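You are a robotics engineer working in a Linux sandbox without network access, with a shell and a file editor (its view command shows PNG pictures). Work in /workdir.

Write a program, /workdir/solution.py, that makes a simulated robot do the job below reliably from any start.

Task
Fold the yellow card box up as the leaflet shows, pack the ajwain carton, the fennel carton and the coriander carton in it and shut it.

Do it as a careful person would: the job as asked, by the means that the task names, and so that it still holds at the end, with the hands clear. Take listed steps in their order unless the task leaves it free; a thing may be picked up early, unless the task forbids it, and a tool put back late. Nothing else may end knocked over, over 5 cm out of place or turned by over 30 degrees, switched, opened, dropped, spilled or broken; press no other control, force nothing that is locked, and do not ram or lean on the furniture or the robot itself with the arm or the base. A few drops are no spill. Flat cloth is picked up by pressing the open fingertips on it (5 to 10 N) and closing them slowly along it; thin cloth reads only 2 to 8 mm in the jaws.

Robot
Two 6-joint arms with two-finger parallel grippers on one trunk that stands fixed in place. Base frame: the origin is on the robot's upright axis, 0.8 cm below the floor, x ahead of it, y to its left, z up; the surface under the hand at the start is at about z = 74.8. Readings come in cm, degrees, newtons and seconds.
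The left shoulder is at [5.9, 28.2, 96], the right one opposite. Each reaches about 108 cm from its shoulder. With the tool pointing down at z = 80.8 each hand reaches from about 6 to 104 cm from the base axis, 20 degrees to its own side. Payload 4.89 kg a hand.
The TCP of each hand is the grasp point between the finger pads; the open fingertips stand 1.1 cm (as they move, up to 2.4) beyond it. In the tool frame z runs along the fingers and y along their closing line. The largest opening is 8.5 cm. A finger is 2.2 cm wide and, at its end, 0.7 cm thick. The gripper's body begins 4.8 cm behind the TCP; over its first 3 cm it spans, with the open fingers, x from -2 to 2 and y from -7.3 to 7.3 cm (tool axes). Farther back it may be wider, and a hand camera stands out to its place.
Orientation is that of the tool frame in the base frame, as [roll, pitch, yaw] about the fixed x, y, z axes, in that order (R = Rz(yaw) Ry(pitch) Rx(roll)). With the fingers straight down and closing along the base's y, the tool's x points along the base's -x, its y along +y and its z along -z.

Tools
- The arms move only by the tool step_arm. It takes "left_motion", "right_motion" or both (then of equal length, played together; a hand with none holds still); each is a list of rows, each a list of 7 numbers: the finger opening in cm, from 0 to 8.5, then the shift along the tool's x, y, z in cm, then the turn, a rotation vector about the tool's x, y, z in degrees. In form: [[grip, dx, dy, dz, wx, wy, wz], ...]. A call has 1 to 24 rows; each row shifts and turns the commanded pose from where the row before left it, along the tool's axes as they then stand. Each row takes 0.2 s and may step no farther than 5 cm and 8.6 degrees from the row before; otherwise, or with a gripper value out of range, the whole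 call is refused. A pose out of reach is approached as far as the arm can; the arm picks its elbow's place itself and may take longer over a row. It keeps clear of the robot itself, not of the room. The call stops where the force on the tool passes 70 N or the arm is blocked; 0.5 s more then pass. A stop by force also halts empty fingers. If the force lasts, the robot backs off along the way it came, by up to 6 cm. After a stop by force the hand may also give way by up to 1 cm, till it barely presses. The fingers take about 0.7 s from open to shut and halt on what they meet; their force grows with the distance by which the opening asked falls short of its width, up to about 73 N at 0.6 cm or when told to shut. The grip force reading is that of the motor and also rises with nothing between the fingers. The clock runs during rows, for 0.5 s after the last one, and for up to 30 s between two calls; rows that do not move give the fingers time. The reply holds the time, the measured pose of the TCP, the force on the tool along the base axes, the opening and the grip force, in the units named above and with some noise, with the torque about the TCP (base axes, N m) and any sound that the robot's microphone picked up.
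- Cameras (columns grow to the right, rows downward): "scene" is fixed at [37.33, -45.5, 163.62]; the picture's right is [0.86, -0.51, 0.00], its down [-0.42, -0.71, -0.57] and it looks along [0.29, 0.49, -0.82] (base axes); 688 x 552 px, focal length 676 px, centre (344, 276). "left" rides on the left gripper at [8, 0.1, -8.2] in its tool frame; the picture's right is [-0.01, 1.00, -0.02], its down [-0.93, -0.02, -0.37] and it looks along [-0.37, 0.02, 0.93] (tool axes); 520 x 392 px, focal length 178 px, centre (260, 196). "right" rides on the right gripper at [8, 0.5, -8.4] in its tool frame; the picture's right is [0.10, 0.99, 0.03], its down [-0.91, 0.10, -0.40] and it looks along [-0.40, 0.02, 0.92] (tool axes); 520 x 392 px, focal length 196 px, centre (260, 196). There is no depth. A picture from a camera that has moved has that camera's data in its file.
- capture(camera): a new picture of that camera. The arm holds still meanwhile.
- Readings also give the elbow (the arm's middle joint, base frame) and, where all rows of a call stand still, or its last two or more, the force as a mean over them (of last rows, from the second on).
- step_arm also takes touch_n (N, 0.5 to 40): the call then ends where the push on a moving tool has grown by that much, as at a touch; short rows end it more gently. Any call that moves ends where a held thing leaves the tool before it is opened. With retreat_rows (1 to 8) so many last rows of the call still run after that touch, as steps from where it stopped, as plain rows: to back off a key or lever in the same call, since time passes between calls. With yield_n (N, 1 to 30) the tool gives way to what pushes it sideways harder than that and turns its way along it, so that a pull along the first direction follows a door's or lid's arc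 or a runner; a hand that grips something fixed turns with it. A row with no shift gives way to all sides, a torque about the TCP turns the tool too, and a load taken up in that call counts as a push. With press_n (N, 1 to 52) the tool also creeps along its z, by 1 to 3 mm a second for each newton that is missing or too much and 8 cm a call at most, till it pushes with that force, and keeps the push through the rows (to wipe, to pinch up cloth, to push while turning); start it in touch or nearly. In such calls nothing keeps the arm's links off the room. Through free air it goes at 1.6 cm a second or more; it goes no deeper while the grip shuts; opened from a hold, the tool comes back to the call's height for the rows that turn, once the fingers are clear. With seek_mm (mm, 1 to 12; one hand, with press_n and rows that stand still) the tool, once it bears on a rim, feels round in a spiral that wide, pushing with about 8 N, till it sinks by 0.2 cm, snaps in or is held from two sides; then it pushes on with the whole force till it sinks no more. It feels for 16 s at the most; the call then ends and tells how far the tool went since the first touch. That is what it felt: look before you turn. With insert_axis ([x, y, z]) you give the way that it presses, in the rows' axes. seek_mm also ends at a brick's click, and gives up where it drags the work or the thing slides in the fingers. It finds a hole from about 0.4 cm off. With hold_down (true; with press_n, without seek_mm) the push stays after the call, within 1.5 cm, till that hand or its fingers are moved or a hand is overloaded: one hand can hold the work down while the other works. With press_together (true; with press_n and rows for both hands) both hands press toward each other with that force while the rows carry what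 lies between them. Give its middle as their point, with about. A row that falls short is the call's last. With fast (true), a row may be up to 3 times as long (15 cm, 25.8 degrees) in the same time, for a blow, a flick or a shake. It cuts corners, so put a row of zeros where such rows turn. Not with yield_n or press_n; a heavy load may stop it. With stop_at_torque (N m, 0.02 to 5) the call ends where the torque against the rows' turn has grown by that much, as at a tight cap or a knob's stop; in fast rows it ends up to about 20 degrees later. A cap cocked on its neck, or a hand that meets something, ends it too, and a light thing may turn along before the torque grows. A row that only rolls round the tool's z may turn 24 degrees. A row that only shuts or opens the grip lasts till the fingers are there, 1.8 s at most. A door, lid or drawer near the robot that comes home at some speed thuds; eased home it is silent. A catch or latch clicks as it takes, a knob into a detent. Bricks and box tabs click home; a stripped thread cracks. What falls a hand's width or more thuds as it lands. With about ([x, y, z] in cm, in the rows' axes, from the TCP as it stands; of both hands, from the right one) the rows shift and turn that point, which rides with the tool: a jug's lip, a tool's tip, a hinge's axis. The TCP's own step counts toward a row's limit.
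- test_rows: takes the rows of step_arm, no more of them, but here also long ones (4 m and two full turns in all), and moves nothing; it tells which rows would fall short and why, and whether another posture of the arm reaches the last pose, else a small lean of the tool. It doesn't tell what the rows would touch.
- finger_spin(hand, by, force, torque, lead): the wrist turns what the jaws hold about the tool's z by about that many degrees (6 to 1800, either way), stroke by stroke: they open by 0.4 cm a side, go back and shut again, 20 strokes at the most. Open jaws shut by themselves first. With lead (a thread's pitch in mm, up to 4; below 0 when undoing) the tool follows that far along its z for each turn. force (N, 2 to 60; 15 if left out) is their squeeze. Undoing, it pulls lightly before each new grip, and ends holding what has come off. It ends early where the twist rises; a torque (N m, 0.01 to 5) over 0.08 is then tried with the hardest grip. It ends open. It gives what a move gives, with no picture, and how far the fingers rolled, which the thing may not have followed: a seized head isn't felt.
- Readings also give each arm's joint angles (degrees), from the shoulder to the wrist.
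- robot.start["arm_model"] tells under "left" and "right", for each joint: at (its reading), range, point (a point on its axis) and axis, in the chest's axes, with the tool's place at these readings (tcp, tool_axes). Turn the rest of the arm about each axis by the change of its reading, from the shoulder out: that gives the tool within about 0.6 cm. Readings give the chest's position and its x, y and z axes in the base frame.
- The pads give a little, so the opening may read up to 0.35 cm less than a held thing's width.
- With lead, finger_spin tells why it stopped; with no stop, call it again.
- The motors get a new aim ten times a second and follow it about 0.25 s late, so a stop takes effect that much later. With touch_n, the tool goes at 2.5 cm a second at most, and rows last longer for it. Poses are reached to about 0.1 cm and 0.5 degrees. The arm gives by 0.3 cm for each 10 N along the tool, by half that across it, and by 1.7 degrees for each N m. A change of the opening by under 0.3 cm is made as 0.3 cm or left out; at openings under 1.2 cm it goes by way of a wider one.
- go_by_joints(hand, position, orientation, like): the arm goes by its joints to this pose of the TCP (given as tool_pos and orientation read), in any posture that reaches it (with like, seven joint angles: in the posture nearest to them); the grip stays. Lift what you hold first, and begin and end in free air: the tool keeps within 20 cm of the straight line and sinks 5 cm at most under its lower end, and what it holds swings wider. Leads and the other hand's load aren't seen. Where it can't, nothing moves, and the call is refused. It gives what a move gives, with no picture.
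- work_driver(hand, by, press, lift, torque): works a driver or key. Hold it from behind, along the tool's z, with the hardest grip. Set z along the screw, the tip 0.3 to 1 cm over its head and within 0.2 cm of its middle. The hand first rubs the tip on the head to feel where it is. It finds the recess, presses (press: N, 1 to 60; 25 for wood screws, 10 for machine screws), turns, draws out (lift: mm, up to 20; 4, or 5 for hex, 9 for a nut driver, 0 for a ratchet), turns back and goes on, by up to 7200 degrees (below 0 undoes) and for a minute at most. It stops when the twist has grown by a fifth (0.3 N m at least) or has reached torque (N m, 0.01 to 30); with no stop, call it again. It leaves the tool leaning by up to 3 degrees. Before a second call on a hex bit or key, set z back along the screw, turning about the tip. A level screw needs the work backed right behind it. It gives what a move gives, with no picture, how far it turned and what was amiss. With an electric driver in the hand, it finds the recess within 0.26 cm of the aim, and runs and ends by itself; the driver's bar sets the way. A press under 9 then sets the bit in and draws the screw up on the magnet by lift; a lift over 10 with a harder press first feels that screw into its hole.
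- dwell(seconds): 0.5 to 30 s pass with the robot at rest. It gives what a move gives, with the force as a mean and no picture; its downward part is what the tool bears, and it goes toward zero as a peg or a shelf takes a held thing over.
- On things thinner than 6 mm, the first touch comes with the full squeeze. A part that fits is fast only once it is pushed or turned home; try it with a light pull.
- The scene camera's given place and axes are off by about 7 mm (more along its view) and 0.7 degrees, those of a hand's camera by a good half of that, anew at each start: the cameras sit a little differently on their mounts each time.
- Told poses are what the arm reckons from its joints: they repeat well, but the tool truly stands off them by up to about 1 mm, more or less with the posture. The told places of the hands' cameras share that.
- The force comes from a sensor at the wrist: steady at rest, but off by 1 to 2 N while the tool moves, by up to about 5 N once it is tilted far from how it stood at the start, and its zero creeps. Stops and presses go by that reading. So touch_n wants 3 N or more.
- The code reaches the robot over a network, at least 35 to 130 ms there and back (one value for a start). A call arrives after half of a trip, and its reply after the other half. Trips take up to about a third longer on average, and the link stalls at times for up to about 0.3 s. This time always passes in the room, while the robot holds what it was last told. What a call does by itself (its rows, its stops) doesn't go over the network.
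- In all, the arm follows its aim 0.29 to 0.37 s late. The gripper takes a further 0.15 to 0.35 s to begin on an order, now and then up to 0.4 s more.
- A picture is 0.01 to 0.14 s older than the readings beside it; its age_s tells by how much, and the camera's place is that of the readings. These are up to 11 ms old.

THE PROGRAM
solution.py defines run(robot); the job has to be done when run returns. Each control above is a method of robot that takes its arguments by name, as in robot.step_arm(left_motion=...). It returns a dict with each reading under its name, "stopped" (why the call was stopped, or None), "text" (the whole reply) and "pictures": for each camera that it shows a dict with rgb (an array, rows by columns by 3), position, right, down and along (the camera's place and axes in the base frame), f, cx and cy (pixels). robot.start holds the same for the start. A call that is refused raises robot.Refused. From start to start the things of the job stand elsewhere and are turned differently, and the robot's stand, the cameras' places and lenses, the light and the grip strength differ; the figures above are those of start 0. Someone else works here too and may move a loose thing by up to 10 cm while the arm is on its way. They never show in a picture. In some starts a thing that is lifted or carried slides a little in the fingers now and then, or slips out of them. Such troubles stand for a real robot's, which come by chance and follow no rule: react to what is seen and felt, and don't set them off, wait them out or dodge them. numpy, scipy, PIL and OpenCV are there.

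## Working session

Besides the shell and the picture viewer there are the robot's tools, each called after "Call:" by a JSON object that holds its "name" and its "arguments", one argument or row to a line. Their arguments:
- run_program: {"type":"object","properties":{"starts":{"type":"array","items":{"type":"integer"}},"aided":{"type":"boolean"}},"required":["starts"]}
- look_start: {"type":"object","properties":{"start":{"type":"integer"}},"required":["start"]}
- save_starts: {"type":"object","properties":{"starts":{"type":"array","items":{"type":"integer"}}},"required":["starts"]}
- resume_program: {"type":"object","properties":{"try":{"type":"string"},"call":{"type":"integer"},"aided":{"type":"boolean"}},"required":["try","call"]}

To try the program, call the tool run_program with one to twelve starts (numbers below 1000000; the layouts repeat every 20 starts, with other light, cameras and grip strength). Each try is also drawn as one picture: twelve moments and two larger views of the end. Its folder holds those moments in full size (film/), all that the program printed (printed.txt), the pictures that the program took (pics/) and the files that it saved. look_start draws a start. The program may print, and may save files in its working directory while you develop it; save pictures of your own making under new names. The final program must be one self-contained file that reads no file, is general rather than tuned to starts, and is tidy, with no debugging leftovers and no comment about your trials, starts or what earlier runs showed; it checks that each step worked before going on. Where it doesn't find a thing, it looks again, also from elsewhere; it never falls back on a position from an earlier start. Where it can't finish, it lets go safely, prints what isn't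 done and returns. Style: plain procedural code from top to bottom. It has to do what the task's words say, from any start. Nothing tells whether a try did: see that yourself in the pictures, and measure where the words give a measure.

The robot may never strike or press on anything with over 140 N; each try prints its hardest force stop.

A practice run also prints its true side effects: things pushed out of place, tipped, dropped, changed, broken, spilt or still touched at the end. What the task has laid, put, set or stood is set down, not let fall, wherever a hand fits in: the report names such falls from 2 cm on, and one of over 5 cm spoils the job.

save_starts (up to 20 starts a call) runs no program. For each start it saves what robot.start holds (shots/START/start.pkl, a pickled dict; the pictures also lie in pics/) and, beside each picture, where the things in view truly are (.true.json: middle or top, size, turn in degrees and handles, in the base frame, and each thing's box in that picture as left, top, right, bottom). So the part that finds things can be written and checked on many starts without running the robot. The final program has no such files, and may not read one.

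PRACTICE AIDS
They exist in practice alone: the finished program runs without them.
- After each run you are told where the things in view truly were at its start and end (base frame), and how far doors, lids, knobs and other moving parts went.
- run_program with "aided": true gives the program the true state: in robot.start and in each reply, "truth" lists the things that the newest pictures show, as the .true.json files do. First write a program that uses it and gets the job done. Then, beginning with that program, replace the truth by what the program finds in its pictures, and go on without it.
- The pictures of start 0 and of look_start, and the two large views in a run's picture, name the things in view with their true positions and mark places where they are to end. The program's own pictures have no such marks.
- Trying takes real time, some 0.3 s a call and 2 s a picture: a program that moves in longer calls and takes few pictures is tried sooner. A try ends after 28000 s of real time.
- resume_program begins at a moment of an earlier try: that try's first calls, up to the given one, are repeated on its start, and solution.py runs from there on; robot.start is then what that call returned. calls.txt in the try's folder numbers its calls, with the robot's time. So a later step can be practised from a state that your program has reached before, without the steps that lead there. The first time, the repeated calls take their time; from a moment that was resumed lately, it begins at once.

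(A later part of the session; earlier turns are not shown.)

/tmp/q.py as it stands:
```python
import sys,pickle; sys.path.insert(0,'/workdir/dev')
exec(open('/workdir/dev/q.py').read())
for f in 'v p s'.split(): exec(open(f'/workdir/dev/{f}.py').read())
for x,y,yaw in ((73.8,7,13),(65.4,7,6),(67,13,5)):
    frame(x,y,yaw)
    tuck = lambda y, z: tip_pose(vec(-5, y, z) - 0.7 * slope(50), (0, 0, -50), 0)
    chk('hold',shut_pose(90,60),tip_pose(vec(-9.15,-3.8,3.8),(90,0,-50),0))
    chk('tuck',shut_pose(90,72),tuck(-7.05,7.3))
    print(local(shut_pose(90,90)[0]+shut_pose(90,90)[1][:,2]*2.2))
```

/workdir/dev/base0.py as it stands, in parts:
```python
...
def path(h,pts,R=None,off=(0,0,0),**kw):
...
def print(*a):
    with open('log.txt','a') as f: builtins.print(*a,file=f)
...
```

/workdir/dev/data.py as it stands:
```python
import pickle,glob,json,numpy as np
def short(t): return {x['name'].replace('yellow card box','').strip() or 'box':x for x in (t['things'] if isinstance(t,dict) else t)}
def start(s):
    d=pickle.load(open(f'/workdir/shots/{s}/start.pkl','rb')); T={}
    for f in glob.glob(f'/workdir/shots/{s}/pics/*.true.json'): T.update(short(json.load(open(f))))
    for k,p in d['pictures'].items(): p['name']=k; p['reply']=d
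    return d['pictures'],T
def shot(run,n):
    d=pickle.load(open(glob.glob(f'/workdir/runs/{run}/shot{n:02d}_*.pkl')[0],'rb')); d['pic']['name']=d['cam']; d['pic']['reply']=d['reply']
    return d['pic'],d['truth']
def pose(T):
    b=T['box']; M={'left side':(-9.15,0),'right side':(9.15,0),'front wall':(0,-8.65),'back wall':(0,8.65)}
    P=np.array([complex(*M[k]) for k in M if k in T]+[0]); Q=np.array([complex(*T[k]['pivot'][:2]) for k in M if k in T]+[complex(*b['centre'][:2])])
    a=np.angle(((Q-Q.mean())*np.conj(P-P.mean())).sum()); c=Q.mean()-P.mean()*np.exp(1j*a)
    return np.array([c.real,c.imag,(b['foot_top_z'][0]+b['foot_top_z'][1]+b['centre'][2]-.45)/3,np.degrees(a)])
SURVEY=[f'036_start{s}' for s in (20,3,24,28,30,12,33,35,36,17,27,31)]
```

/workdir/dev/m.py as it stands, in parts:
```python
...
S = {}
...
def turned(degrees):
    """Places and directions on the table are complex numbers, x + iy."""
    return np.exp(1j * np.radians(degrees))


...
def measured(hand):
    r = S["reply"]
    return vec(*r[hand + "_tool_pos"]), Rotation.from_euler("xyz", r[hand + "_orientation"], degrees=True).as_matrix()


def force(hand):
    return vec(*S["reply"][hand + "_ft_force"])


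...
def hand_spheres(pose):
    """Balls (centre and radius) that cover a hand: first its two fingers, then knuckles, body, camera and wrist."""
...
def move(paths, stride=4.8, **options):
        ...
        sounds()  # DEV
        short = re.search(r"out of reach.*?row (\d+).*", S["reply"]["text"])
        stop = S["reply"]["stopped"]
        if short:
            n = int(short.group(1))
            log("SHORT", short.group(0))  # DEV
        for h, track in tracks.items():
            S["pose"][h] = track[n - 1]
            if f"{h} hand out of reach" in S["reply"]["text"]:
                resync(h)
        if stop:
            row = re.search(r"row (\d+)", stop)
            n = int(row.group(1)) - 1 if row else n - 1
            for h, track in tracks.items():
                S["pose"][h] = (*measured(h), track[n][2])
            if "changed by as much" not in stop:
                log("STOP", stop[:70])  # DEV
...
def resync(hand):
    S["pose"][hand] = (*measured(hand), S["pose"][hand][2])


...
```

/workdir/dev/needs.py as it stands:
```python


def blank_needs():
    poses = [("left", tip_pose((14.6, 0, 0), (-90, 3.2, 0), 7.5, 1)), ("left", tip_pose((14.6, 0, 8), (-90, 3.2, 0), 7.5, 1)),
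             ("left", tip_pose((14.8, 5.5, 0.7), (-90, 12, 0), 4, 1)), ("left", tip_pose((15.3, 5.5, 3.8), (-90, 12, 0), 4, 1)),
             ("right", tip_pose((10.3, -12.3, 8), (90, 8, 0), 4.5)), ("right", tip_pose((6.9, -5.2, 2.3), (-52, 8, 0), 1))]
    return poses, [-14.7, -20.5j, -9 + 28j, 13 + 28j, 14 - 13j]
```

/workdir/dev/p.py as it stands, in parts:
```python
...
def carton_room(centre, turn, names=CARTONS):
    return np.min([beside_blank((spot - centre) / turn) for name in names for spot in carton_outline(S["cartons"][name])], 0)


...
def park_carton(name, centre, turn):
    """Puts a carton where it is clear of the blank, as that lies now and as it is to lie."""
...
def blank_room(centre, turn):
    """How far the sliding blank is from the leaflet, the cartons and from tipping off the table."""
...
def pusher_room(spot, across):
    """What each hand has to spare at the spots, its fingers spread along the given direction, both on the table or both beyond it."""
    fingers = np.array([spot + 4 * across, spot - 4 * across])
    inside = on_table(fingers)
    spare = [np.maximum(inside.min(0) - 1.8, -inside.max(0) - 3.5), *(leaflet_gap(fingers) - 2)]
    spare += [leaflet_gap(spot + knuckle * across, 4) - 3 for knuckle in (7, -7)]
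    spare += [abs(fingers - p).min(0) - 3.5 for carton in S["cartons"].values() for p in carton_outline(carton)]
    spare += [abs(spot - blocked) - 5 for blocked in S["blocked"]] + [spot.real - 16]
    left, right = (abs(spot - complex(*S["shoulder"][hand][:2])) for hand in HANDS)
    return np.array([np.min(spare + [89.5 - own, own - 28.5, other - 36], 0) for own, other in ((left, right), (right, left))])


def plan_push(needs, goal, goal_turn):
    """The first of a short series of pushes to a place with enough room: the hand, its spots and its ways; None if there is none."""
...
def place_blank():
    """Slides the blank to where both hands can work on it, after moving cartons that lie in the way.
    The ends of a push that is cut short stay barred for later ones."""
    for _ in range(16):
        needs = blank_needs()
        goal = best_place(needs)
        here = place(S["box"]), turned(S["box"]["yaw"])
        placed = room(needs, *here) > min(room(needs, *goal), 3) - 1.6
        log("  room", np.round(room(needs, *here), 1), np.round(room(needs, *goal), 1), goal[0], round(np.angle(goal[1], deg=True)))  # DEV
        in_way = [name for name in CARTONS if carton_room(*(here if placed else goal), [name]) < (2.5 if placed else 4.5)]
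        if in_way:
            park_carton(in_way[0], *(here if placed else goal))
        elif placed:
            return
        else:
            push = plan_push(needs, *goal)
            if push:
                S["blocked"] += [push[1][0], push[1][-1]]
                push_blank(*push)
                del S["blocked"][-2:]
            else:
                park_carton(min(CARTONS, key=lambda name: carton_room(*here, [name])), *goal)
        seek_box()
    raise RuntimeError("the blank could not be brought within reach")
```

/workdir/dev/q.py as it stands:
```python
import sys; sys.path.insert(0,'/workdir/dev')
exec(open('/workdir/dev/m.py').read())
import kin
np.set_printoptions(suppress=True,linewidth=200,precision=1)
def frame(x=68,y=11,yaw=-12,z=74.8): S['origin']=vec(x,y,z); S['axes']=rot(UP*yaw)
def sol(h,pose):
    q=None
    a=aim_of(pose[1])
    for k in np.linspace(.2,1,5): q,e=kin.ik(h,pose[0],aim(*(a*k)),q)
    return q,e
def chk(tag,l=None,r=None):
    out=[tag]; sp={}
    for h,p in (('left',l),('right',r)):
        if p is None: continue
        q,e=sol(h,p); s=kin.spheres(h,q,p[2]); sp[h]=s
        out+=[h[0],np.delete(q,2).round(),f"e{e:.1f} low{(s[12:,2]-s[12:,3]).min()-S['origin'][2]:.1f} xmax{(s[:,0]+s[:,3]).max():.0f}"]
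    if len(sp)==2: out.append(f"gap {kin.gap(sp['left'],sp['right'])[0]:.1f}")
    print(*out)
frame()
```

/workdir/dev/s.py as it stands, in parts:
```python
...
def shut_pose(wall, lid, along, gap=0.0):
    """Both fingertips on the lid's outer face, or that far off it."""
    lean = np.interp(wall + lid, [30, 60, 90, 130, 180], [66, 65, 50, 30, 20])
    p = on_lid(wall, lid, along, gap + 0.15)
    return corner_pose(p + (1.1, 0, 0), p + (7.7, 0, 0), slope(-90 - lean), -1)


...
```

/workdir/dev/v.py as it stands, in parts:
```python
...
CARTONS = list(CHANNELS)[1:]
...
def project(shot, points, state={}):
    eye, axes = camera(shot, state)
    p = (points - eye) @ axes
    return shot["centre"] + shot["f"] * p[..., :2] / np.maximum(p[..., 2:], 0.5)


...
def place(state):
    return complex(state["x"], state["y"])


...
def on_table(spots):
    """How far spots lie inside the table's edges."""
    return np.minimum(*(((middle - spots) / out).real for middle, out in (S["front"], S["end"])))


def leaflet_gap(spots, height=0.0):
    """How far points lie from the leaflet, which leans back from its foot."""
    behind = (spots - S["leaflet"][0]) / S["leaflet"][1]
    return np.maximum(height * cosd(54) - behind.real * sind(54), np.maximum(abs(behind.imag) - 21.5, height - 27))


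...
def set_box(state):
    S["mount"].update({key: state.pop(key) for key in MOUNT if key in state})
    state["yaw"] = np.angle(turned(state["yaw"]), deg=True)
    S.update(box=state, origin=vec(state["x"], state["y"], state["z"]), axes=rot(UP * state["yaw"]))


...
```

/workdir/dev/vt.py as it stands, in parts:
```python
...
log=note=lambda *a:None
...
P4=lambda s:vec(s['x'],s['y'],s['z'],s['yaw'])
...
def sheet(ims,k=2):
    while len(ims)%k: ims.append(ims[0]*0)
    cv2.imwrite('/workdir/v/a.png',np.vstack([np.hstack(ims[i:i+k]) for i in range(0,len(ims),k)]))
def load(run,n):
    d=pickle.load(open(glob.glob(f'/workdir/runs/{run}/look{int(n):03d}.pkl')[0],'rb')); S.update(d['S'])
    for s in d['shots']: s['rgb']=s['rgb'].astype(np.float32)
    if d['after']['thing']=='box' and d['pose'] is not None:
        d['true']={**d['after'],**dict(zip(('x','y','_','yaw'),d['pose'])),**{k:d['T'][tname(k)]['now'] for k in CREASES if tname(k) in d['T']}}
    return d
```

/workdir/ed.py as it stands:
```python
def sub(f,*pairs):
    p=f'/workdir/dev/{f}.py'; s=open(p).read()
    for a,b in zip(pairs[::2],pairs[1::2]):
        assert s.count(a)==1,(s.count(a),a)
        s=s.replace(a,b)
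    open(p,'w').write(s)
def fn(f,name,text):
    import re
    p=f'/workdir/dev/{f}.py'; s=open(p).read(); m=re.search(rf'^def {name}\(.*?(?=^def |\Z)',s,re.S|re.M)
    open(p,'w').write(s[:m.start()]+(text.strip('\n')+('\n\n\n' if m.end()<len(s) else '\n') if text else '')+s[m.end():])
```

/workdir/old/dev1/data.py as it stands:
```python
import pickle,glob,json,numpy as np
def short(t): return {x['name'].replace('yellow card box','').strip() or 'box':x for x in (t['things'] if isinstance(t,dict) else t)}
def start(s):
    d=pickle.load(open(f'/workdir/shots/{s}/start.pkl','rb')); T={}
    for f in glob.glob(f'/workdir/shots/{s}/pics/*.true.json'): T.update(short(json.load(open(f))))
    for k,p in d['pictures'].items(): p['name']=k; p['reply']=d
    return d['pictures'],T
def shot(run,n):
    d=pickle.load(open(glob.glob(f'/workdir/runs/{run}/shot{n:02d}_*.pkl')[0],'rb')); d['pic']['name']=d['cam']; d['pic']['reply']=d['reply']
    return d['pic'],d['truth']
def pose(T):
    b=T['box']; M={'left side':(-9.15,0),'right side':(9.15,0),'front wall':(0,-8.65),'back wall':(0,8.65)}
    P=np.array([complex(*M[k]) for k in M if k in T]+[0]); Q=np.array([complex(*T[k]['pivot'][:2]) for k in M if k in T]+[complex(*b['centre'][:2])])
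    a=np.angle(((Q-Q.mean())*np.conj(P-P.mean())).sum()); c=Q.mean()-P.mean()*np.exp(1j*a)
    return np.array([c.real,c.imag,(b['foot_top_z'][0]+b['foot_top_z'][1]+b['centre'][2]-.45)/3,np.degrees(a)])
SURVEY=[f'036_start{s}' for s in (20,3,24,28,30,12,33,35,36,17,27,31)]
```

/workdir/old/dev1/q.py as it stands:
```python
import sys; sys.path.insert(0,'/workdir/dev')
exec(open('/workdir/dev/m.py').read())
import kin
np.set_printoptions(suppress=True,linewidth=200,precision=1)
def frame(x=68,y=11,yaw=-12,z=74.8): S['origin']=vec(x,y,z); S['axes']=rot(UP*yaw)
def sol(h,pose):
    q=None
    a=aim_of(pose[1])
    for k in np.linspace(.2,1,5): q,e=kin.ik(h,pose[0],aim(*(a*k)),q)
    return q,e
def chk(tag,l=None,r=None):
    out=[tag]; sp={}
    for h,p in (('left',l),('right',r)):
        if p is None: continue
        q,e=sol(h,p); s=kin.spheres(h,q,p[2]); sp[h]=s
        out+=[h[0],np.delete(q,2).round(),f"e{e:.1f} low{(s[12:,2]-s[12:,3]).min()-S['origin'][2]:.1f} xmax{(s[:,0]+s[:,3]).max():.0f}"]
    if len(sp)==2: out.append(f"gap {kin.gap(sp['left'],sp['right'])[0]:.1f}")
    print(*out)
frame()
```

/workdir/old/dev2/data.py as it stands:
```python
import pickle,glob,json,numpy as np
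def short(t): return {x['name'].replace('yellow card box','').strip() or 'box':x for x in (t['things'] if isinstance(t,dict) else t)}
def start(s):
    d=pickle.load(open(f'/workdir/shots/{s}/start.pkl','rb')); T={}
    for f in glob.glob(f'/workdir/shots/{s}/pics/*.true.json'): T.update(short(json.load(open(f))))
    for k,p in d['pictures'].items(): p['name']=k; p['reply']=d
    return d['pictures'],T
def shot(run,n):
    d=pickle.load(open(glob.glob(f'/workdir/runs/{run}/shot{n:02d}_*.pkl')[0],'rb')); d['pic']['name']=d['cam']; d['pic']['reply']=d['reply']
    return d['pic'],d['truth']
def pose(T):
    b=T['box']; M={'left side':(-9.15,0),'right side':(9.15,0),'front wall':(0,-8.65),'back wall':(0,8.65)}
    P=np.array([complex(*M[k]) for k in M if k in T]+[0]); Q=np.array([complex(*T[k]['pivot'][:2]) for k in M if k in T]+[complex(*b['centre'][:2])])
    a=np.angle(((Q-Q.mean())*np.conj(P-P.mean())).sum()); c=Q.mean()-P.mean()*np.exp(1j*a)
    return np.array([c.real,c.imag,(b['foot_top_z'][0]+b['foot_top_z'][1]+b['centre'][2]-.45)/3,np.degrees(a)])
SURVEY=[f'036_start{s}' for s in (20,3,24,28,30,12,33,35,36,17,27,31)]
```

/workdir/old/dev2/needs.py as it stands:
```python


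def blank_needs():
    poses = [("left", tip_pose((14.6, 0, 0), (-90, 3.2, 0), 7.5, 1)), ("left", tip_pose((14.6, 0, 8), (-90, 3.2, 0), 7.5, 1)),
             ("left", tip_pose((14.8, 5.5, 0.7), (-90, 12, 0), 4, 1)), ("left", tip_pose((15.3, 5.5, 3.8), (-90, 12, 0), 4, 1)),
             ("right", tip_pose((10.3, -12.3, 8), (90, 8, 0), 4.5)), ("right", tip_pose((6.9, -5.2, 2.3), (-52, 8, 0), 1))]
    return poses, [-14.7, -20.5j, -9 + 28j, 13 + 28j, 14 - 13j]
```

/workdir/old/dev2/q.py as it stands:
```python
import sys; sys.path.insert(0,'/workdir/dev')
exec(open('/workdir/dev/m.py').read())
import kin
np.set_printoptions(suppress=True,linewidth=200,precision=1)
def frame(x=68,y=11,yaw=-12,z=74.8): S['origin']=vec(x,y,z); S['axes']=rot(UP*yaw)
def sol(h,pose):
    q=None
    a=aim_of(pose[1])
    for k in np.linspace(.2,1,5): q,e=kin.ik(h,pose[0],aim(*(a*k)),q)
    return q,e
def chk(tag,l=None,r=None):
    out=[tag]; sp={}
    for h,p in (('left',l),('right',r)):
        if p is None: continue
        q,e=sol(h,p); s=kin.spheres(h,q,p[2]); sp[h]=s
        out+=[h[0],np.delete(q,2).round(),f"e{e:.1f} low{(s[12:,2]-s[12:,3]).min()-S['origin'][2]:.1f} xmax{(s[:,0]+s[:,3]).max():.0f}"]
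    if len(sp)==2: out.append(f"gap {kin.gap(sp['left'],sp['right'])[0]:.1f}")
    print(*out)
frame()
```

```bash
cd /workdir; for d in runs/06[01]_* runs/057_*; do echo "${d##*/}: $(sed -n '/== 2/,/== 3/p' $d/log.txt | grep -A1 planned | grep -v '^--' | sed -E 's/  planned \((.*)j\) (\S+) (\S+) (.).*/\4\3 \1,\2>/; s/.* at (\S+) .*/\1 |/' | head -18 | tr -d '\n')"; done | grep -E 'start(11|31|14|54|4|44|24|8|28|48):' | cut -c1-330; cat dev/needs.py | head -3; grep -n "import\|exec" dev/vt.py
```

```text
060_start11: l6 42.3+7.2,-131>42.1,6.9,-134 |l4 40.1+5.2,-129>40.2,5.2,-129 |l3 43.1+16.5,-36>38.0,18.1,-48 |l4 51.9+35.6,-60>52.8,33.5,-63 |l6 49.4+31.6,-57>49.5,31.3,-57 |l6 47.6+35.2,-26>46.9,34.5,-27 |l4 49.6+32.5,-24>49.7,32.9,-24 |l3 44.2+18.1,-33>43.6,18.5,-33 |l2 50.5+16.3,-23>50.5,16.3,-22 |
060_start24: l6 58.1+20.1,47>58.6,20.8,48 |l5 60.3+23.5,25>61.1,23.1,26 |l3 64.4+25.7,28>64.6,25.5,28 |l2 59.5+22.7,13>59.2,22.9,16 |l1 61.4+17.4,12>61.1,17.5,13 |
060_start28: l5 61.5+30.4,64>62.2,30.0,64 |l5 57.9+22.5,41>57.2,22.7,44 |l4 59.5+25.2,47>59.4,25.3,48 |l3 61.7+29.1,43>61.8,29.2,45 |l3 48.2+38.9,21>50.7,39.7,20 |l1 57.6+23.3,10>55.4,23.0,10 |
060_start31: l6 42.3+7.2,-131>42.3,6.7,-136 |l4 38.3+3.3,-126>38.6,3.2,-126 |r4 40.4+4.8,-129>40.7,4.6,-131 |l3 44+15.8,-38>39.3,18.8,-51 |l4 40.8+6.8,-83>41.4,8.2,-87 |l4 44.4+8.3,-85>44.5,8.3,-85 |l3 43.9+14.6,-39>39.9,14.5,-46 |r3 42.8+15.8,-42>42.7,16.2,-42 |l2 50.6+11.2,-23>51.0,11.5,-25 |
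061_start28: l5 61.5+30.4,64>62.2,30.0,64 |l5 57.9+22.5,41>57.3,22.7,44 |l4 59.6+25.1,48>59.5,25.1,48 |l3 61.8+29,43>61.8,28.9,44 |l3 48.3+38.7,21>50.7,39.6,20 |l1 57.4+23.2,9>55.5,22.9,9 |
061_start31: l6 42.4+7.2,-131>42.4,6.6,-136 |l4 38.4+3.3,-126>38.6,3.2,-126 |r4 42.1+12.7,-49>37.9,14.5,-59 |r4 45+16.3,-49>37.9,14.4,-59 |r4 45+16.3,-49>37.9,14.4,-59 |r4 45+16.3,-49>37.9,14.4,-59 |r4 45+16.3,-49>37.9,14.4,-59 |r4 45+16.3,-49>37.9,14.4,-59 |r4 45+16.3,-49>37.8,14.4,-59 |
061_start44: l8 58.1+20.1,47>58.8,20.6,47 |l6 60.5+23.4,24>61.3,22.8,26 |l5 64.7+23.9,30>64.4,24.2,31 |l4 67.8+27.2,26>67.8,27.3,28 |l3 64+31,21>64.5,31.1,21 |l2 67+21.7,6>66.3,21.5,7 |l1 62.1+21.3,-3>62.0,21.3,-1 |
061_start48: l5 61.6+30.4,64>62.0,30.2,64 |l5 57.8+22.6,41>57.3,22.7,44 |l4 59.7+25.1,48>59.6,25.3,48 |l4 61.8+29.2,44>61.9,29.2,45 |l4 59.5+26.2,38>59.2,26.5,38 |l3 50.9+32.9,23>52.0,33.3,24 |l1 56.4+22.4,11>55.2,22.1,11 |
061_start54: l4 59.2+13.1,-109>59.7,12.9,-111 |r4 59.6+15.5,-99>60.2,15.6,-100 |l4 60.2+19.4,-82>60.3,19.6,-82 |l3 59.3+25.9,-36>56.7,27.2,-43 |l2 67.6+15.8,-28>68.4,17.2,-28 |l1 65.7+18.1,-10>65.0,18.2,-12 |
057_start11: l6 42.3+7.2,-131>42.5,6.6,-134 |l4 40.5+5,-129>40.6,4.9,-129 |l3 43.7+16.2,-36>38.5,18.1,-49 |l4 40.9+14.3,-45>41.3,14.6,-44 |l2 49.9+7.6,-17>50.5,8.4,-21 |r1 57.5+18.8,-3>55.4,18.7,-1 |
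057_start4: l7 61+19,51>61.4,19.4,52 |l6 62.3+21.4,36>62.9,21.1,37 |l6 57+16.9,18>56.5,17.0,21 |l5 57.4+17.7,13>57.7,17.7,14 |r4 56+20.3,10>56.5,20.4,10 |l3 57.2+12.6,-2>57.3,12.4,-0 |r3 57.3+16.4,0>57.1,16.3,-0 |r2 59.7+26.5,15>57.9,25.9,15 |l1 60.7+18.5,10>60.3,18.4,11 |
057_start8: l6 58.2+20,48>58.7,19.7,48 |l6 60.3+22.4,49>60.4,22.3,49 |l5 62.6+26.2,45>62.8,26.3,46 |l4 60.4+23.2,39>60.1,23.6,39 |l3 61.8+25.7,36>61.8,25.8,38 |l2 53.5+32.3,23>54.9,32.9,22 |l1 57.6+23.5,7>56.6,23.4,8 |


def blank_needs():
1:import sys,time,pickle,glob; sys.path.insert(0,'/workdir/dev')
2:import data
4:for f in 'm v p'.split(): exec(compile(open(f'/workdir/dev/{f}.py').read(),f'/workdir/dev/{f}.py','exec'))
```

```bash
cd /workdir; cat > /tmp/a.py <<'E'
exec(open('/workdir/dev/vt.py').read()); ims=[]
for n in (10,12):
    d=load('061_start31',n)
    for sh in d['shots']:
        im=np.ascontiguousarray(np.clip(sh['rgb'][...,::-1].astype(float)*1.8,0,255).astype(np.uint8))
        for x,z,c in((19,74,(0,0,255)),(15,60,(0,255,0)),(19,70,(255,0,0))):
            P=np.array([[x,y,z] for y in np.arange(-60,60,2.)])-sh['position']; w=P@sh['along']
            for p,k in zip(P,w):
                if k>1: cv2.circle(im,(int(sh['cx']+sh['f']*p@sh['right']/k),int(sh['cy']+sh['f']*p@sh['down']/k)),1,c,-1)
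        ims.append(im)
sheet(ims,2)
E
python3 /tmp/a.py
```

```text
Traceback (most recent call last):
  File "/tmp/a.py", line 7, in <module>
    P=np.array([[x,y,z] for y in np.arange(-60,60,2.)])-sh['position']; w=P@sh['along']
                                                                            ~~^^^^^^^^^
KeyError: 'along'
```

View /workdir/v/a.png

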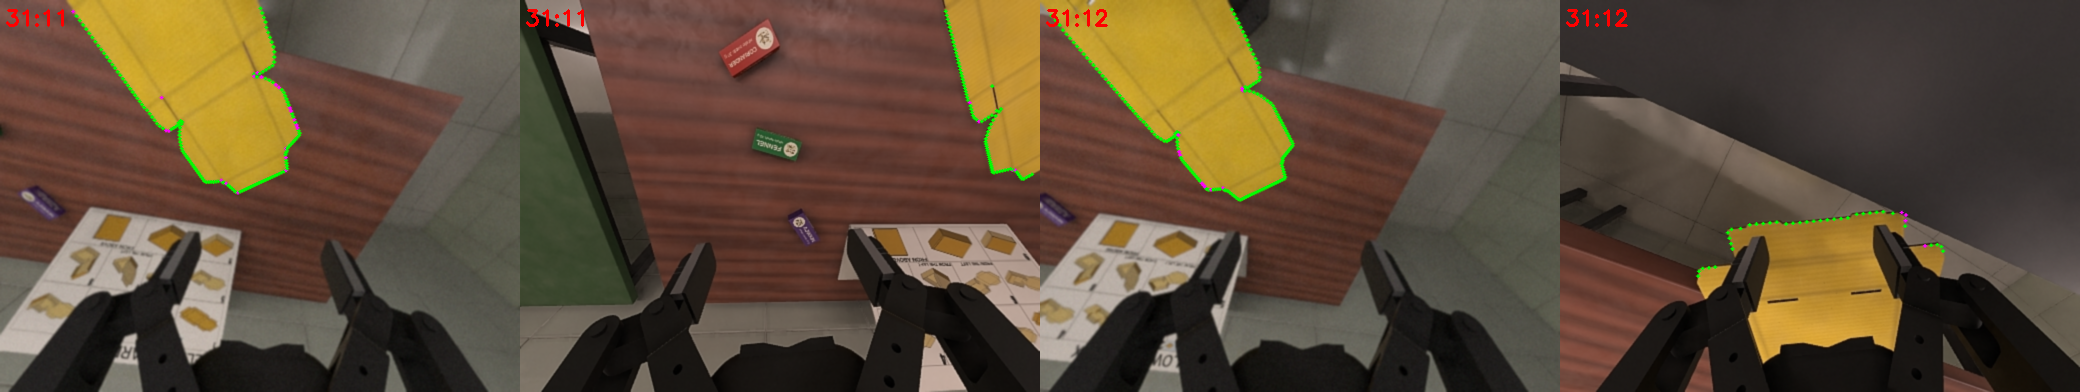

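```bash
cd /workdir; sed -n '1,261p' dev/v.py
```

```text
# The blank, lying flat in its own frame: x across, y from the front wall to the lid.
# Each panel has its parent and its outline; the first two corners are the ends of its crease.
CARD = 0.3
PANELS = {
    "base": (None, [(9.15, -8.65), (9.15, 8.65), (-9.15, 8.65), (-9.15, -8.65)]),
    "front wall": ("base", [(9.15, -8.65), (-9.15, -8.65), (-9.15, -13.45), (9.15, -13.45)]),
    "wall top": ("front wall", [(9.15, -13.45), (-9.15, -13.45), (-9.15, -14.15), (9.15, -14.15)]),
    "inner wall": ("wall top", [(8.85, -14.15), (-8.85, -14.15), (-8.62, -18.75), (-6.9, -18.75), (-6.7, -19.05), (-3.5, -19.05),
                                (-3.3, -18.75), (3.3, -18.75), (3.5, -19.05), (6.7, -19.05), (6.9, -18.75), (8.62, -18.75)]),
    "back wall": ("base", [(-9.15, 8.65), (9.15, 8.65), (9.15, 13.45), (-9.15, 13.45)]),
    "lid": ("back wall", [(-8.7, 13.45), (8.7, 13.45), (8.7, 29.78), (-8.7, 29.78)]),
    "flap": ("lid", [(-8.17, 29.78), (8.17, 29.78), (7.03, 33.71), (-7.03, 33.71)]),
    "far side": ("base", [(9.15, 8.32), (9.15, -8.32), (13.95, -8.32), (13.95, 8.32)]),
    "far front ear": ("far side", [(13.77, -8.32), (9.5, -8.32), (9.5, -14.3), (12.8, -14.3), (13.77, -12.3)]),
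    "far back ear": ("far side", [(9.5, 8.32), (13.77, 8.32), (13.77, 11.9), (12.8, 13.87), (9.5, 13.87)]),
    "far wing": ("lid", [(8.7, 29.12), (8.7, 13.89), (9.55, 14.2), (10.2, 14.75), (11.25, 15.92), (12.64, 18.45), (12.64, 27.47)]),
}
for name, (parent, outline) in list(PANELS.items()):
    if name.startswith("far"):
        PANELS[name.replace("far", "near")] = (parent.replace("far", "near"), [(-x, y) for x, y in outline[1::-1] + outline[:1:-1]])
CREASES = list(PANELS)[1:]
# Each thing stands out from the table by one colour channel against another.
CHANNELS = {"box": (1, 2), "ajwain": (2, 1), "fennel": (1, 0), "coriander": (0, 1)}
CARTONS = list(CHANNELS)[1:]
MOUNT = {(hand, k): spread for hand in HANDS for k, spread in enumerate((0.4, 0.4, 0.6, 0.5, 0.5, 0.5))}
CELL = 0.5
GRID = np.stack(np.meshgrid(np.arange(20, 115, CELL), np.arange(-75, 85, CELL), indexing="ij"), -1)


def view(name, picture):
    """A hand camera's picture, made ready for measuring."""
    rgb = cv2.GaussianBlur(np.asarray(picture["rgb"], np.float32), (0, 0), 0.7)
    return dict(name=name, rgb=rgb, position=vec(*picture["position"]), f=picture["f"], centre=vec(picture["cx"], picture["cy"]),
                axes=np.column_stack([picture["right"], picture["down"], picture["along"]]),
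                hands=np.vstack([hand_spheres((*measured(h), opening(h))) for h in HANDS]))


def hidden(shot, points):
    """Which of the points lie behind a hand in the picture."""
    rays, centres = points - shot["position"], shot["hands"][:, :3] - shot["position"]
    far = np.linalg.norm(rays, axis=-1, keepdims=True)
    ahead = rays / far @ centres.T
    tangent = (centres ** 2).sum(1) - shot["hands"][:, 3] ** 2
    return ((tangent > 0) & (ahead > 0) & (ahead < far) & (ahead ** 2 > tangent)).any(-1)


def shade(shot, thing):
    """How much each pixel has the thing's colour; the white print on a carton is filled in."""
    if thing not in shot:
        more, less = (shot["rgb"][..., k] for k in CHANNELS[thing])
        shot[thing] = (more - less) / 100
        if thing != "box":
            size = int(np.clip(2 * shot["f"] / (shot["position"][2] - S["box"]["z"]), 5, 30)) * 2 + 1
            patch = cv2.getStructuringElement(cv2.MORPH_ELLIPSE, (size, size))
            shot[thing] = cv2.morphologyEx(2 * (more - less) / (more + less + 60), cv2.MORPH_CLOSE, patch)
    return shot[thing]


def camera(shot, state):
    off = vec(*(state.get((shot["name"], k), S["mount"].get((shot["name"], k), 0)) for k in range(6)))
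    return shot["position"] + shot["axes"] @ off[:3], shot["axes"] @ rot(off[3:])


def project(shot, points, state={}):
    eye, axes = camera(shot, state)
    p = (points - eye) @ axes
    return shot["centre"] + shot["f"] * p[..., :2] / np.maximum(p[..., 2:], 0.5)


def sample(image, pixels):
    """The picture's values at a table of pixels; NaN outside it."""
    pixels = pixels.astype(np.float32)
    values = cv2.remap(image, pixels[..., 0], pixels[..., 1], cv2.INTER_LINEAR)
    values[((pixels < 1) | (pixels > vec(*image.shape[1::-1]) - 2)).any(-1)] = np.nan
    return values


def panels(state):
    """The middle plane of each panel in the box frame: its corners and the normal of its inner face."""
    placed, out = {None: (np.eye(3), UP * CARD / 2)}, {}
    for name, (parent, outline) in PANELS.items():
        corners = np.c_[outline, np.zeros(len(outline))]
        turn, shift = placed[parent]
        if parent and state[name]:
            fold = rot(np.sign(corners[1] - corners[0]) * state[name])
            turn, shift = turn @ fold, shift + turn @ (corners[0] - fold @ corners[0])
        placed[name] = turn, shift
        out[name] = corners @ turn.T + shift, turn[:, 2]
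    return out


def faces(state, eye):
    """The thing's faces that are turned to the eye, in the base frame."""
    origin, axes = vec(state["x"], state["y"], state["z"]), rot(UP * state["yaw"])
    eye = (eye - origin) @ axes
    if state["thing"] == "box":
        out = [corners + normal * np.sign((eye - corners[0]) @ normal) * CARD / 2 for corners, normal in panels(state).values()]
    else:
        half = vec(state["length"], state["width"], state["height"]) / 2
        square = vec([1, -1, -1], [1, 1, -1], [1, 1, 1], [1, -1, 1])
        out = [np.roll(square, k, 1) * half * np.sign(eye) + UP * half[2] for k in range(3)]
    return [origin + face @ axes.T for face in out]


def face_at(shot, state, outlines, pixels):
    """Which of the faces shows at each pixel; -1 for none."""
    eye, axes = camera(shot, state)
    rays = np.c_[(pixels - shot["centre"]) / shot["f"], np.ones(len(pixels))] @ axes.T
    nearest, depth = np.full(len(pixels), -1), np.full(len(pixels), np.inf)
    for k, face in enumerate(outlines):
        u = face[1] - face[0]
        normal = np.cross(u, face[2] - face[1])
        plane = np.c_[u, np.cross(normal, u)]
        far = (face[0] - eye) @ normal / (rays @ normal + 1e-12)
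        a = (face - eye) @ plane - (rays * far[:, None] @ plane)[:, None]
        b = np.roll(a, 1, 1)
        crossings = ((a[..., 1] > 0) != (b[..., 1] > 0)) & ((a[..., 0] * b[..., 1] > a[..., 1] * b[..., 0]) == (b[..., 1] > a[..., 1]))
        hit = (crossings.sum(1) % 2 == 1) & (far > 0) & (far < depth)
        nearest[hit], depth[hit] = k, far[hit]
    return nearest


def edge_points(shot, state):
    """Points on the edges that should show in a picture, as weights on the faces' corners, with their outward normals there."""
    outlines = faces(state, shot["position"])
    corners = np.vstack(outlines)
    rows, first = [], 0
    for k, face in enumerate(outlines):
        for i, length in enumerate(np.linalg.norm(np.roll(face, -1, 0) - face, axis=1)):
            n = int(length / 0.6)
            rows += [(k, first + i, first + (i + 1) % len(face), k > 0 and i > 0, (t + 0.5) / n) for t in range(n)]
        first += len(face)
    rows = np.array(rows)
    face, start, end, cut = rows[:, :4].T.astype(int)
    weights = np.eye(first)[start] * (1 - rows[:, 4:]) + np.eye(first)[end] * rows[:, 4:]
    pixels = project(shot, weights @ corners, state)
    along = project(shot, weights @ corners + 0.01 * (corners[end] - corners[start]), state) - pixels
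    normals = along[:, ::-1] * (1, -1) / (np.linalg.norm(along, axis=1, keepdims=True) + 1e-9)
    one, other = face_at(shot, state, outlines, np.vstack([pixels - 2.5 * normals, pixels + 2.5 * normals])).reshape(2, -1)
    normals[one != face] *= -1
    beyond = np.where(one == face, other, one)
    shows = beyond < 0
    if state["thing"] == "box":
        parents = np.array([list(PANELS).index(parent or "base") for parent, _ in PANELS.values()])
        raised = (weights @ corners)[:, 2] > state["z"] + 1.5
        shows |= (cut > 0) & raised & (parents[beyond] != face)
    shows &= ~hidden(shot, weights @ corners)
    keep = shows & ((one == face) != (other == face)) & (abs(pixels / shot["centre"] - 1) < 0.97).all(1)
    return weights[keep], pixels[keep], normals[keep], face[keep], beyond[keep] >= 0


def edge_steps(shot, thing, pixels, normals, within, reach):
    """The fall of the thing's colour across each edge point, at each whole pixel up to reach from it."""
    line = pixels[:, None] + np.arange(-reach - 1, reach + 2)[:, None] * normals[:, None]
    across = normals[:, None, ::-1] * (1.5, -1.5)
    falls = [sample(shade(shot, thing), line + k * across) for k in (-1, 0, 1)]
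    falls = np.nan_to_num([f[:, :-2] - f[:, 2:] for f in falls])
    return np.where(within[:, None], abs(falls.mean(0)), falls.mean(0)) - falls.std(0)


def find_edges(shot, state, reach):
    weights, pixels, normals, face, within = edge_points(shot, state)
    if not len(face):
        return weights, pixels, normals, np.zeros(0), np.zeros(0), face
    falls = edge_steps(shot, state["thing"], pixels, normals, within, reach + 1)
    offsets = np.arange(-reach, reach + 1)
    best = (falls[:, 1:-1] * (1 - 0.5 * (offsets / reach) ** 2)).argmax(1)
    before, peak, after = (falls[np.arange(len(best)), best + k] for k in range(3))
    off = offsets[best] + np.clip((after - before) / 2 / np.maximum(2 * peak - before - after, 1e-6), -0.5, 0.5)
    trust = np.clip(peak / 0.06 - 0.4, 0, 1) * (peak >= np.maximum(before, after))
    return weights, pixels + off[:, None] * normals, normals, trust, off, face


def fit(shots, state, spreads, reaches=(12, 6, 3, 2)):
    """Moves the given values of the state, each within about its spread, till the thing's edges lie on those in the pictures."""
    keys, spread = list(spreads), vec(*spreads.values())
    prior = vec(*(state[k] if k in state else S["mount"][k] for k in keys))
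    change = np.zeros(len(keys))

    def changed(by):
        return {**state, **dict(zip(keys, prior + by * spread))}

    def misses(by):
        moved = changed(by)
        return np.concatenate([((project(shot, weights @ np.vstack(faces(moved, shot["position"])), moved) - targets) * normals).sum(1)
                               for shot, (weights, targets, normals, *_) in zip(shots, found)])

    for reach in reaches:
        found = [find_edges(shot, changed(change), reach) for shot in shots]
        trust = np.concatenate([f[3] for f in found])
        miss = misses(change)
        slopes = np.column_stack([(misses(change + 1e-4 * unit) - miss) / 1e-4 for unit in np.eye(len(keys))])
        step = np.zeros(len(keys))
        for scale in np.geomspace(reach / 1.5, 0.25 + reach / 8, 8):
            weighted = slopes.T * trust / (1 + ((miss + slopes @ step) / scale) ** 2) ** 2 / (2 + reach)
            step = -np.linalg.solve(weighted @ slopes + np.eye(len(keys)), weighted @ miss + change)
        change += step
    return changed(change)


def agreement(shots, state, parts=None):
    """The share of the thing's edges, or of those of some panels, that the pictures show where the state has them."""
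    hits = []
    for shot in shots:
        *_, trust, off, face = find_edges(shot, state, 3)
        chosen = np.isin(face, [list(PANELS).index(p) for p in parts]) if parts else face >= 0
        hits += list((trust * (abs(off) < 1.3))[chosen])
    return sum(hits) / (len(hits) + 3)


def plan_view(shot, image, height):
    """A picture's values as seen from above, on GRID at that height; NaN where it doesn't show them."""
    points = np.dstack([GRID, np.full(GRID.shape[:2], height)])
    return np.where(hidden(shot, points), np.nan, sample(image, project(shot, points)))


def search(shots, state, count=2):
    """The likeliest places and turns of a thing anywhere on the table."""
    box = state["thing"] == "box"
    height = state["z"] + (CARD if box else state["height"])
    plans = np.array([plan_view(shot, shade(shot, state["thing"]), height) for shot in shots])
    plan = np.clip(np.nansum(plans, 0) / np.maximum(np.isfinite(plans).sum(0), 1), 0, None)
    size = 80 if box else 16
    outlines = faces({**state, "x": 0, "y": 0, "yaw": 0}, vec(1, 1, 1000))
    best = []
    for yaw in range(-180, 180 if box else 0, 6):
        inside = np.zeros((2 * size + 1, 2 * size + 1), np.float32)
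        for face in outlines:
            cv2.fillPoly(inside, [np.round((face @ rot(UP * yaw).T)[:, 1::-1] / CELL + size).astype(np.int32)], 1)
        rim = cv2.dilate(inside, cv2.getStructuringElement(cv2.MORPH_ELLIPSE, (11, 11) if box else (7, 7))) - inside
        score = cv2.filter2D(plan, -1, inside / inside.sum() - rim / rim.sum(), borderType=cv2.BORDER_REPLICATE)
        if not box:
            score[on_table(GRID @ (1, 1j)) < 0] = 0
        x, y = GRID.reshape(-1, 2)[score.argmax()]
        best.append((score.max(), {**state, "x": x, "y": y, "yaw": yaw}))
    peaks = [b for k, b in enumerate(best) if b[0] >= max(best[k - 1][0], best[(k + 1) % len(best)][0])]
    return [b[1] for b in sorted(peaks, key=lambda b: -b[0])[:count]]


def find_border(plans, centre, headings, distances, length):
    """The straight piece of line at which the wood's colour ends, as its middle and its outward direction."""
    best = -np.inf, None, None
    for out in turned(headings):
        spots = centre + out * (distances[:, None] + 1j * np.arange(-45, 46))
        cells = (np.dstack([spots.real, spots.imag]) - GRID[0, 0])[..., ::-1] / CELL
        falls = 0
        for plan in plans:
            warmth = sample(plan, cells)
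            fall = np.minimum(warmth[:-6] - warmth[6:], 1.5 * (warmth[2:-4] - warmth[4:-2]))
            falls += np.clip(np.nan_to_num(fall), -0.1, 0.15)
        score = cv2.blur(falls, (length, 1), borderType=cv2.BORDER_CONSTANT)
        if score.max() > best[0]:
            best = score.max(), spots[3:-3].flat[score.argmax()], out
    return best[1:]


def place(state):
    return complex(state["x"], state["y"])
```

```bash
cd /workdir; cat > /tmp/a.py <<'E'
exec(open('/workdir/dev/vt.py').read()); ims=[]
for n in (10,12):
    d=load('061_start31',n)
    for sh in d['shots'][1:]:
        im=np.ascontiguousarray(np.clip(sh['rgb'][...,::-1].astype(float)*1.8,0,255).astype(np.uint8)); print(sh['position'])
        for x,z,c in((17,74,(0,0,255)),(16,79,(0,255,0)),(19,70,(255,0,0))):
            for p in project(sh,np.array([[x,y,z] for y in np.arange(-60,60,1.)])): cv2.circle(im,(int(p[0]),int(p[1])),1,c,-1)
        ims.append(im)
sheet(ims,2)
E
python3 /tmp/a.py
```

```text
[ 44.09 -28.33  90.65]
[13.38 -0.21 90.47]
```

View /workdir/v/a.png

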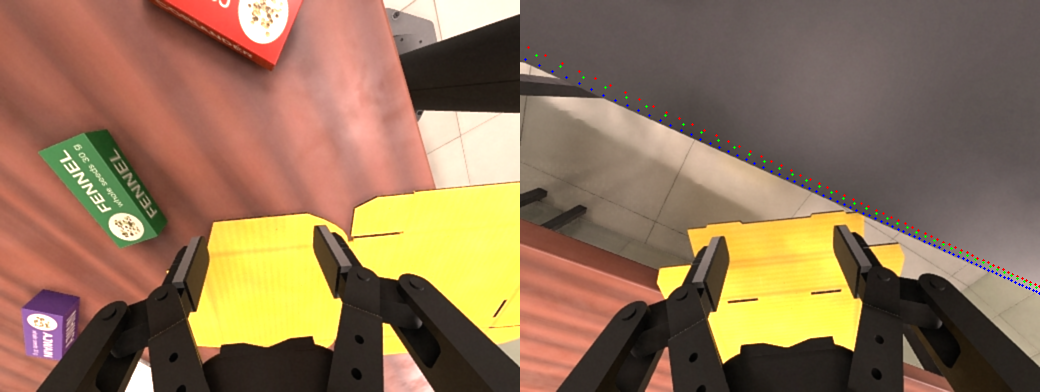

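```bash
cd /workdir; cat > /tmp/e.py <<'E'
exec(open('/workdir/ed.py').read())
sub('p','[spot.real - 16]','[spot.real - 24.5]',
'''    The ends of a push that is cut short stay barred for later ones."""''','''    The ends of a push that is cut short, or that doesn't move the blank, stay barred for later ones."""',
'''        if in_way:
            park_carton(in_way[0], *(here if placed else goal))
        elif placed:
            return
        else:
            push = plan_push(needs, *goal)
            if push:
                S["blocked"] += [push[1][0], push[1][-1]]
                push_blank(*push)
                del S["blocked"][-2:]
            else:
                park_carton(min(CARTONS, key=lambda name: carton_room(*here, [name])), *goal)
        seek_box()
''','''        if placed and not in_way:
            return
        push = not in_way and plan_push(needs, *goal)
        if in_way:
            park_carton(in_way[0], *(here if placed else goal))
        elif push:
            S["blocked"] += [push[1][0], push[1][-1]]
            push_blank(*push)
        elif S["blocked"]:
            del S["blocked"][:2]
        else:
            park_carton(min(CARTONS, key=lambda name: carton_room(*here, [name])), *goal)
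        seek_box()
        if push and abs(place(S["box"]) - here[0]) + 15 * abs(turned(S["box"]["yaw"]) - here[1]) > 0.25 * abs(push[1][-1] - push[1][0]):
            del S["blocked"][-2:]
''')
sub('m','''            if f"{h} hand out of reach" in S["reply"]["text"]:
                resync(h)
''','''            lag = np.linalg.norm(measured(h)[0] - S["pose"][h][0]) - 0.05 * np.linalg.norm(force(h))
            if lag > 0.3 and not stop and "press_n" not in options: log("LAG", h, round(lag, 2), S["reply"]["time"])  # DEV
            if lag > 0.8 or f"{h} hand out of reach" in S["reply"]["text"]:
                resync(h)
''')
E
python3 /tmp/e.py; cat > dev/t10.py <<'E'
import os; os.environ['OMP_NUM_THREADS']=os.environ['OPENBLAS_NUM_THREADS']='1'
exec(open('/workdir/dev/vt.py').read()); exec(open('/workdir/dev/s.py').read())
import warnings,copy; warnings.simplefilter('ignore')
from multiprocessing import Pool
L={}
for d in sorted(glob.glob('/workdir/runs/05[4-9]_*')+glob.glob('/workdir/runs/06[0-9]_*')):
    if os.path.exists(d+'/state2.pkl') and 'start31' not in d: L[int(d.split('start')[1])%20]=pickle.load(open(d+'/state2.pkl','rb'))[1]
def push_blank(hand,spots,inward):
    c,e=S['planned']; out.append(f"{hand[0]}{S['depth']}:{len(spots)}")
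    a=np.angle(e/turned(S['box']['yaw']),deg=True); d=turned(-a*rng.uniform(0,.15)+rng.normal()*.7)
    c=spots[-1]+(c-spots[-1])*d+complex(*rng.normal(size=2))*(.1+.04*len(spots))
    set_box({**S['box'],'x':c.real,'y':c.imag,'yaw':np.angle(e*d,deg=True)})
    worst[0]=min(worst[0],on_table(c+6.5j*e*d)); worst[1]=min(worst[1],carton_room(c,e*d)); worst[2]=min(worst[2],min(leaflet_gap(c+e*d*complex(side * x, y)) for side in (1, -1) for x, y in ((8.8, -19), (13.8, -14), (14, 12), (12.7, 28), (7, 33.7))))
def move_carton(name,spot,spin):
    out.append(f'P{name[0]}'); S['cartons'][name].update(x=spot.real,y=spot.imag,yaw=spin)
def seek_box(): pass
def one(job):
    global rng,out,worst
    s,seed,rand=job; rng=np.random.default_rng(seed*100+s); S.clear(); S.update(copy.deepcopy(L[s])); S['blocked']=[]
    if rand:
        m=place(S['box'])+7.3j*turned(S['box']['yaw'])
        for _ in range(5000):
            e=turned(rng.uniform(-180,180)); c=m+complex(*rng.uniform(-6,6,2))-7.3j*e
            if blank_room(c,e)>1.5 and min(on_table(c+e*complex(x,y)) for x in(-14,14) for y in(-19,33.7))>1: break
        else: return job,None
        set_box({**S['box'],'x':c.real,'y':c.imag,'yaw':np.angle(e,deg=True)})
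    out=[]; worst=[99,99,99]; p0=P4(S['box']).round()[[0,1,3]]; ok=False
    for _ in range(2):
        try: place_blank(); ok=True; break
        except RuntimeError as e: pass
    return job,(ok,p0,out,np.round(worst,1),P4(S['box']).round()[[0,1,3]])
if __name__=='__main__':
    print(sorted(L)); rand=int(sys.argv[1]); n=int(sys.argv[2]); ss=[int(a) for a in sys.argv[3:]] or sorted(L)
    R=[r for r in Pool(os.cpu_count()).map(one,[(s,k,rand) for s in ss for k in range(n)],1) if r[1]]
    for j,(ok,p0,out,w,p1) in R:
        if not ok or len(out)>15 or w[0]<3 or w[1]<-1 or w[2]<-1: print(j,ok,p0,len(out),' '.join(out[:12]),w,p1)
    print(len(R),sum(r[1][0] for r in R),np.mean([len(r[1][2]) for r in R]))
E
nproc; time python3 dev/t10.py 0 8 4 8 11 14 9
```

```text
2
[1, 2, 3, 4, 5, 6, 7, 8, 9, 10, 11, 12, 13, 14, 15, 16, 17, 18, 19]
40 40 6.45  File "/tmp/e.py", line 39
    ''')
    ^
SyntaxError: unterminated triple-quoted string literal (detected at line 39)

real	0m46.772s
user	1m21.734s
sys	0m9.212s
```

```bash
cd /workdir; sed -i "s/stay barred for later ones.\"\"\"',\$/stay barred for later ones.\"\"\"''',/" /tmp/e.py; python3 /tmp/e.py && time python3 dev/t10.py 0 8 4 8 11 14 9 && time python3 dev/t10.py 1 6
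```

```text
[1, 2, 3, 4, 5, 6, 7, 8, 9, 10, 11, 12, 13, 14, 15, 16, 17, 18, 19]
40 40 6.5
[1, 2, 3, 4, 5, 6, 7, 8, 9, 10, 11, 12, 13, 14, 15, 16, 17, 18, 19]
(4, 3, 1) False [  63.   32. -175.] 32 l10:3 l9:11 l8:13 l6:12 l6:11 Pa Pa Pa Pa Pa Pa Pa [6.3 2.8 1.8] [ 46.  29. -32.]
(19, 2, 1) False [ 86.  34. 146.] 32 Pa Pf Pc Pc Pc Pc Pc Pc Pc Pc Pc Pc [99 99 99] [ 86.  34. 146.]
114 112 5.552631578947368
real	0m45.904s
user	1m20.753s
sys	0m8.874s

real	1m30.864s
user	2m38.851s
sys	0m18.450s
```

```bash
cd /workdir; cat > /tmp/a.py <<'E'
exec(open('/workdir/dev/vt.py').read())
for s in (45,44,52,47):
    o=[]
    for f in sorted(glob.glob(f'/workdir/runs/061_start{s}/look*.pkl')):
        d=pickle.load(open(f,'rb')); a=d['after']
        if a['thing']=='box' and 5<a['back wall']<80: o.append(f"{a['back wall']:.0f}{a['lid']:+.0f}/{d['T']['back wall']['now']:.0f}{d['T']['lid']['now']:+.0f}")
    print(s,*o[:9])
exec(open('/workdir/dev/q.py').read())
for f in 'vps': exec(open(f'/workdir/dev/{f}.py').read())
frame(63,19,1)
for w,l in((24,0),(28,0),(32,0),(36,0)):
    for al,g in((21,2.5),(14,2),(15,1.5)):
        p=shut_pose(w,l,al,g); b=hand_spheres(p); z=b[:,2]-b[:,3]-74.8; chk(f"{w} {al} {g} {z[8:].round(1)}",p)
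E
python3 /tmp/a.py
```

```text
45 38-1/38+6 34-2/34+5 32-2/30+0 32-3/29-1 32-3/30-1 32-4/30-1 32-4/30-1 32-4/30-1 31-3/30-1
44 39-1/39+2 36-1/36+4 36-2/35+0 35-0/33-1 35-0/35-1 35+0/35-1 35+0/35-1 35+0/35-1
52 39-2/38+6 37-1/36+2 37-1/36+1 37+0/35-0 37+0/37-0 37+1/37-0 36+0/36-0 36+1/36-0
47 35-0/35+9 32-0/33+2 30-0/31+1 29+1/29-0 29+2/30-0 29+2/30-0 30+2/31-2 29+1/31-2
24 21 2.5 [ 9.5  9.5  7.9  7.9  7.6  9.4 11.4 11.7  1.3 14.3] l [ -41.   48.   80.   72.   45. -154.] e0.0 low1.3 xmax74
24 14 2 [ 7.1  7.1  5.6  5.6  5.2  7.   9.   9.3 -1.1 11.9] l [ -36.   47.   87.   81.   42. -150.] e0.0 low-1.1 xmax74
24 15 1.5 [ 7.9  7.9  6.4  6.4  6.   7.9  9.9 10.1 -0.2 12.8] l [ -37.   46.   86.   80.   42. -151.] e0.0 low-0.2 xmax74
28 21 2.5 [11.2 11.2  9.6  9.6  9.3 11.1 13.1 13.4  3.  16. ] l [ -40.   46.   80.   71.   45. -154.] e0.0 low3.0 xmax74
28 14 2 [ 8.3  8.3  6.8  6.8  6.4  8.3 10.3 10.5  0.2 13.2] l [ -36.   45.   88.   81.   42. -150.] e0.0 low0.2 xmax74
28 15 1.5 [ 9.2  9.2  7.7  7.7  7.3  9.2 11.2 11.4  1.1 14.1] l [ -36.   45.   87.   79.   42. -150.] e0.0 low1.1 xmax74
32 21 2.5 [12.8 12.8 11.3 11.3 10.9 12.8 14.8 15.1  4.7 17.7] l [ -40.   44.   81.   70.   45. -153.] e0.0 low4.7 xmax74
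32 14 2 [ 9.5  9.5  8.   8.   7.7  9.5 11.5 11.8  1.4 14.4] l [ -36.   44.   88.   80.   41. -149.] e0.0 low1.4 xmax74
32 15 1.5 [10.5 10.5  9.   9.   8.6 10.4 12.5 12.7  2.3 15.4] l [ -36.   43.   87.   78.   42. -150.] e0.0 low2.4 xmax74
36 21 2.5 [14.4 14.4 12.9 12.9 12.6 14.4 16.5 16.7  6.3 19.3] l [ -39.   42.   81.   70.   44. -153.] e0.0 low6.3 xmax74
36 14 2 [10.7 10.7  9.2  9.2  8.9 10.7 12.7 13.   2.6 15.6] l [ -35.   43.   88.   80.   41. -149.] e0.0 low2.6 xmax74
36 15 1.5 [11.7 11.7 10.2 10.2  9.8 11.7 13.7 14.   3.6 16.6] l [ -36.   42.   88.   78.   41. -149.] e0.0 low3.6 xmax74
```

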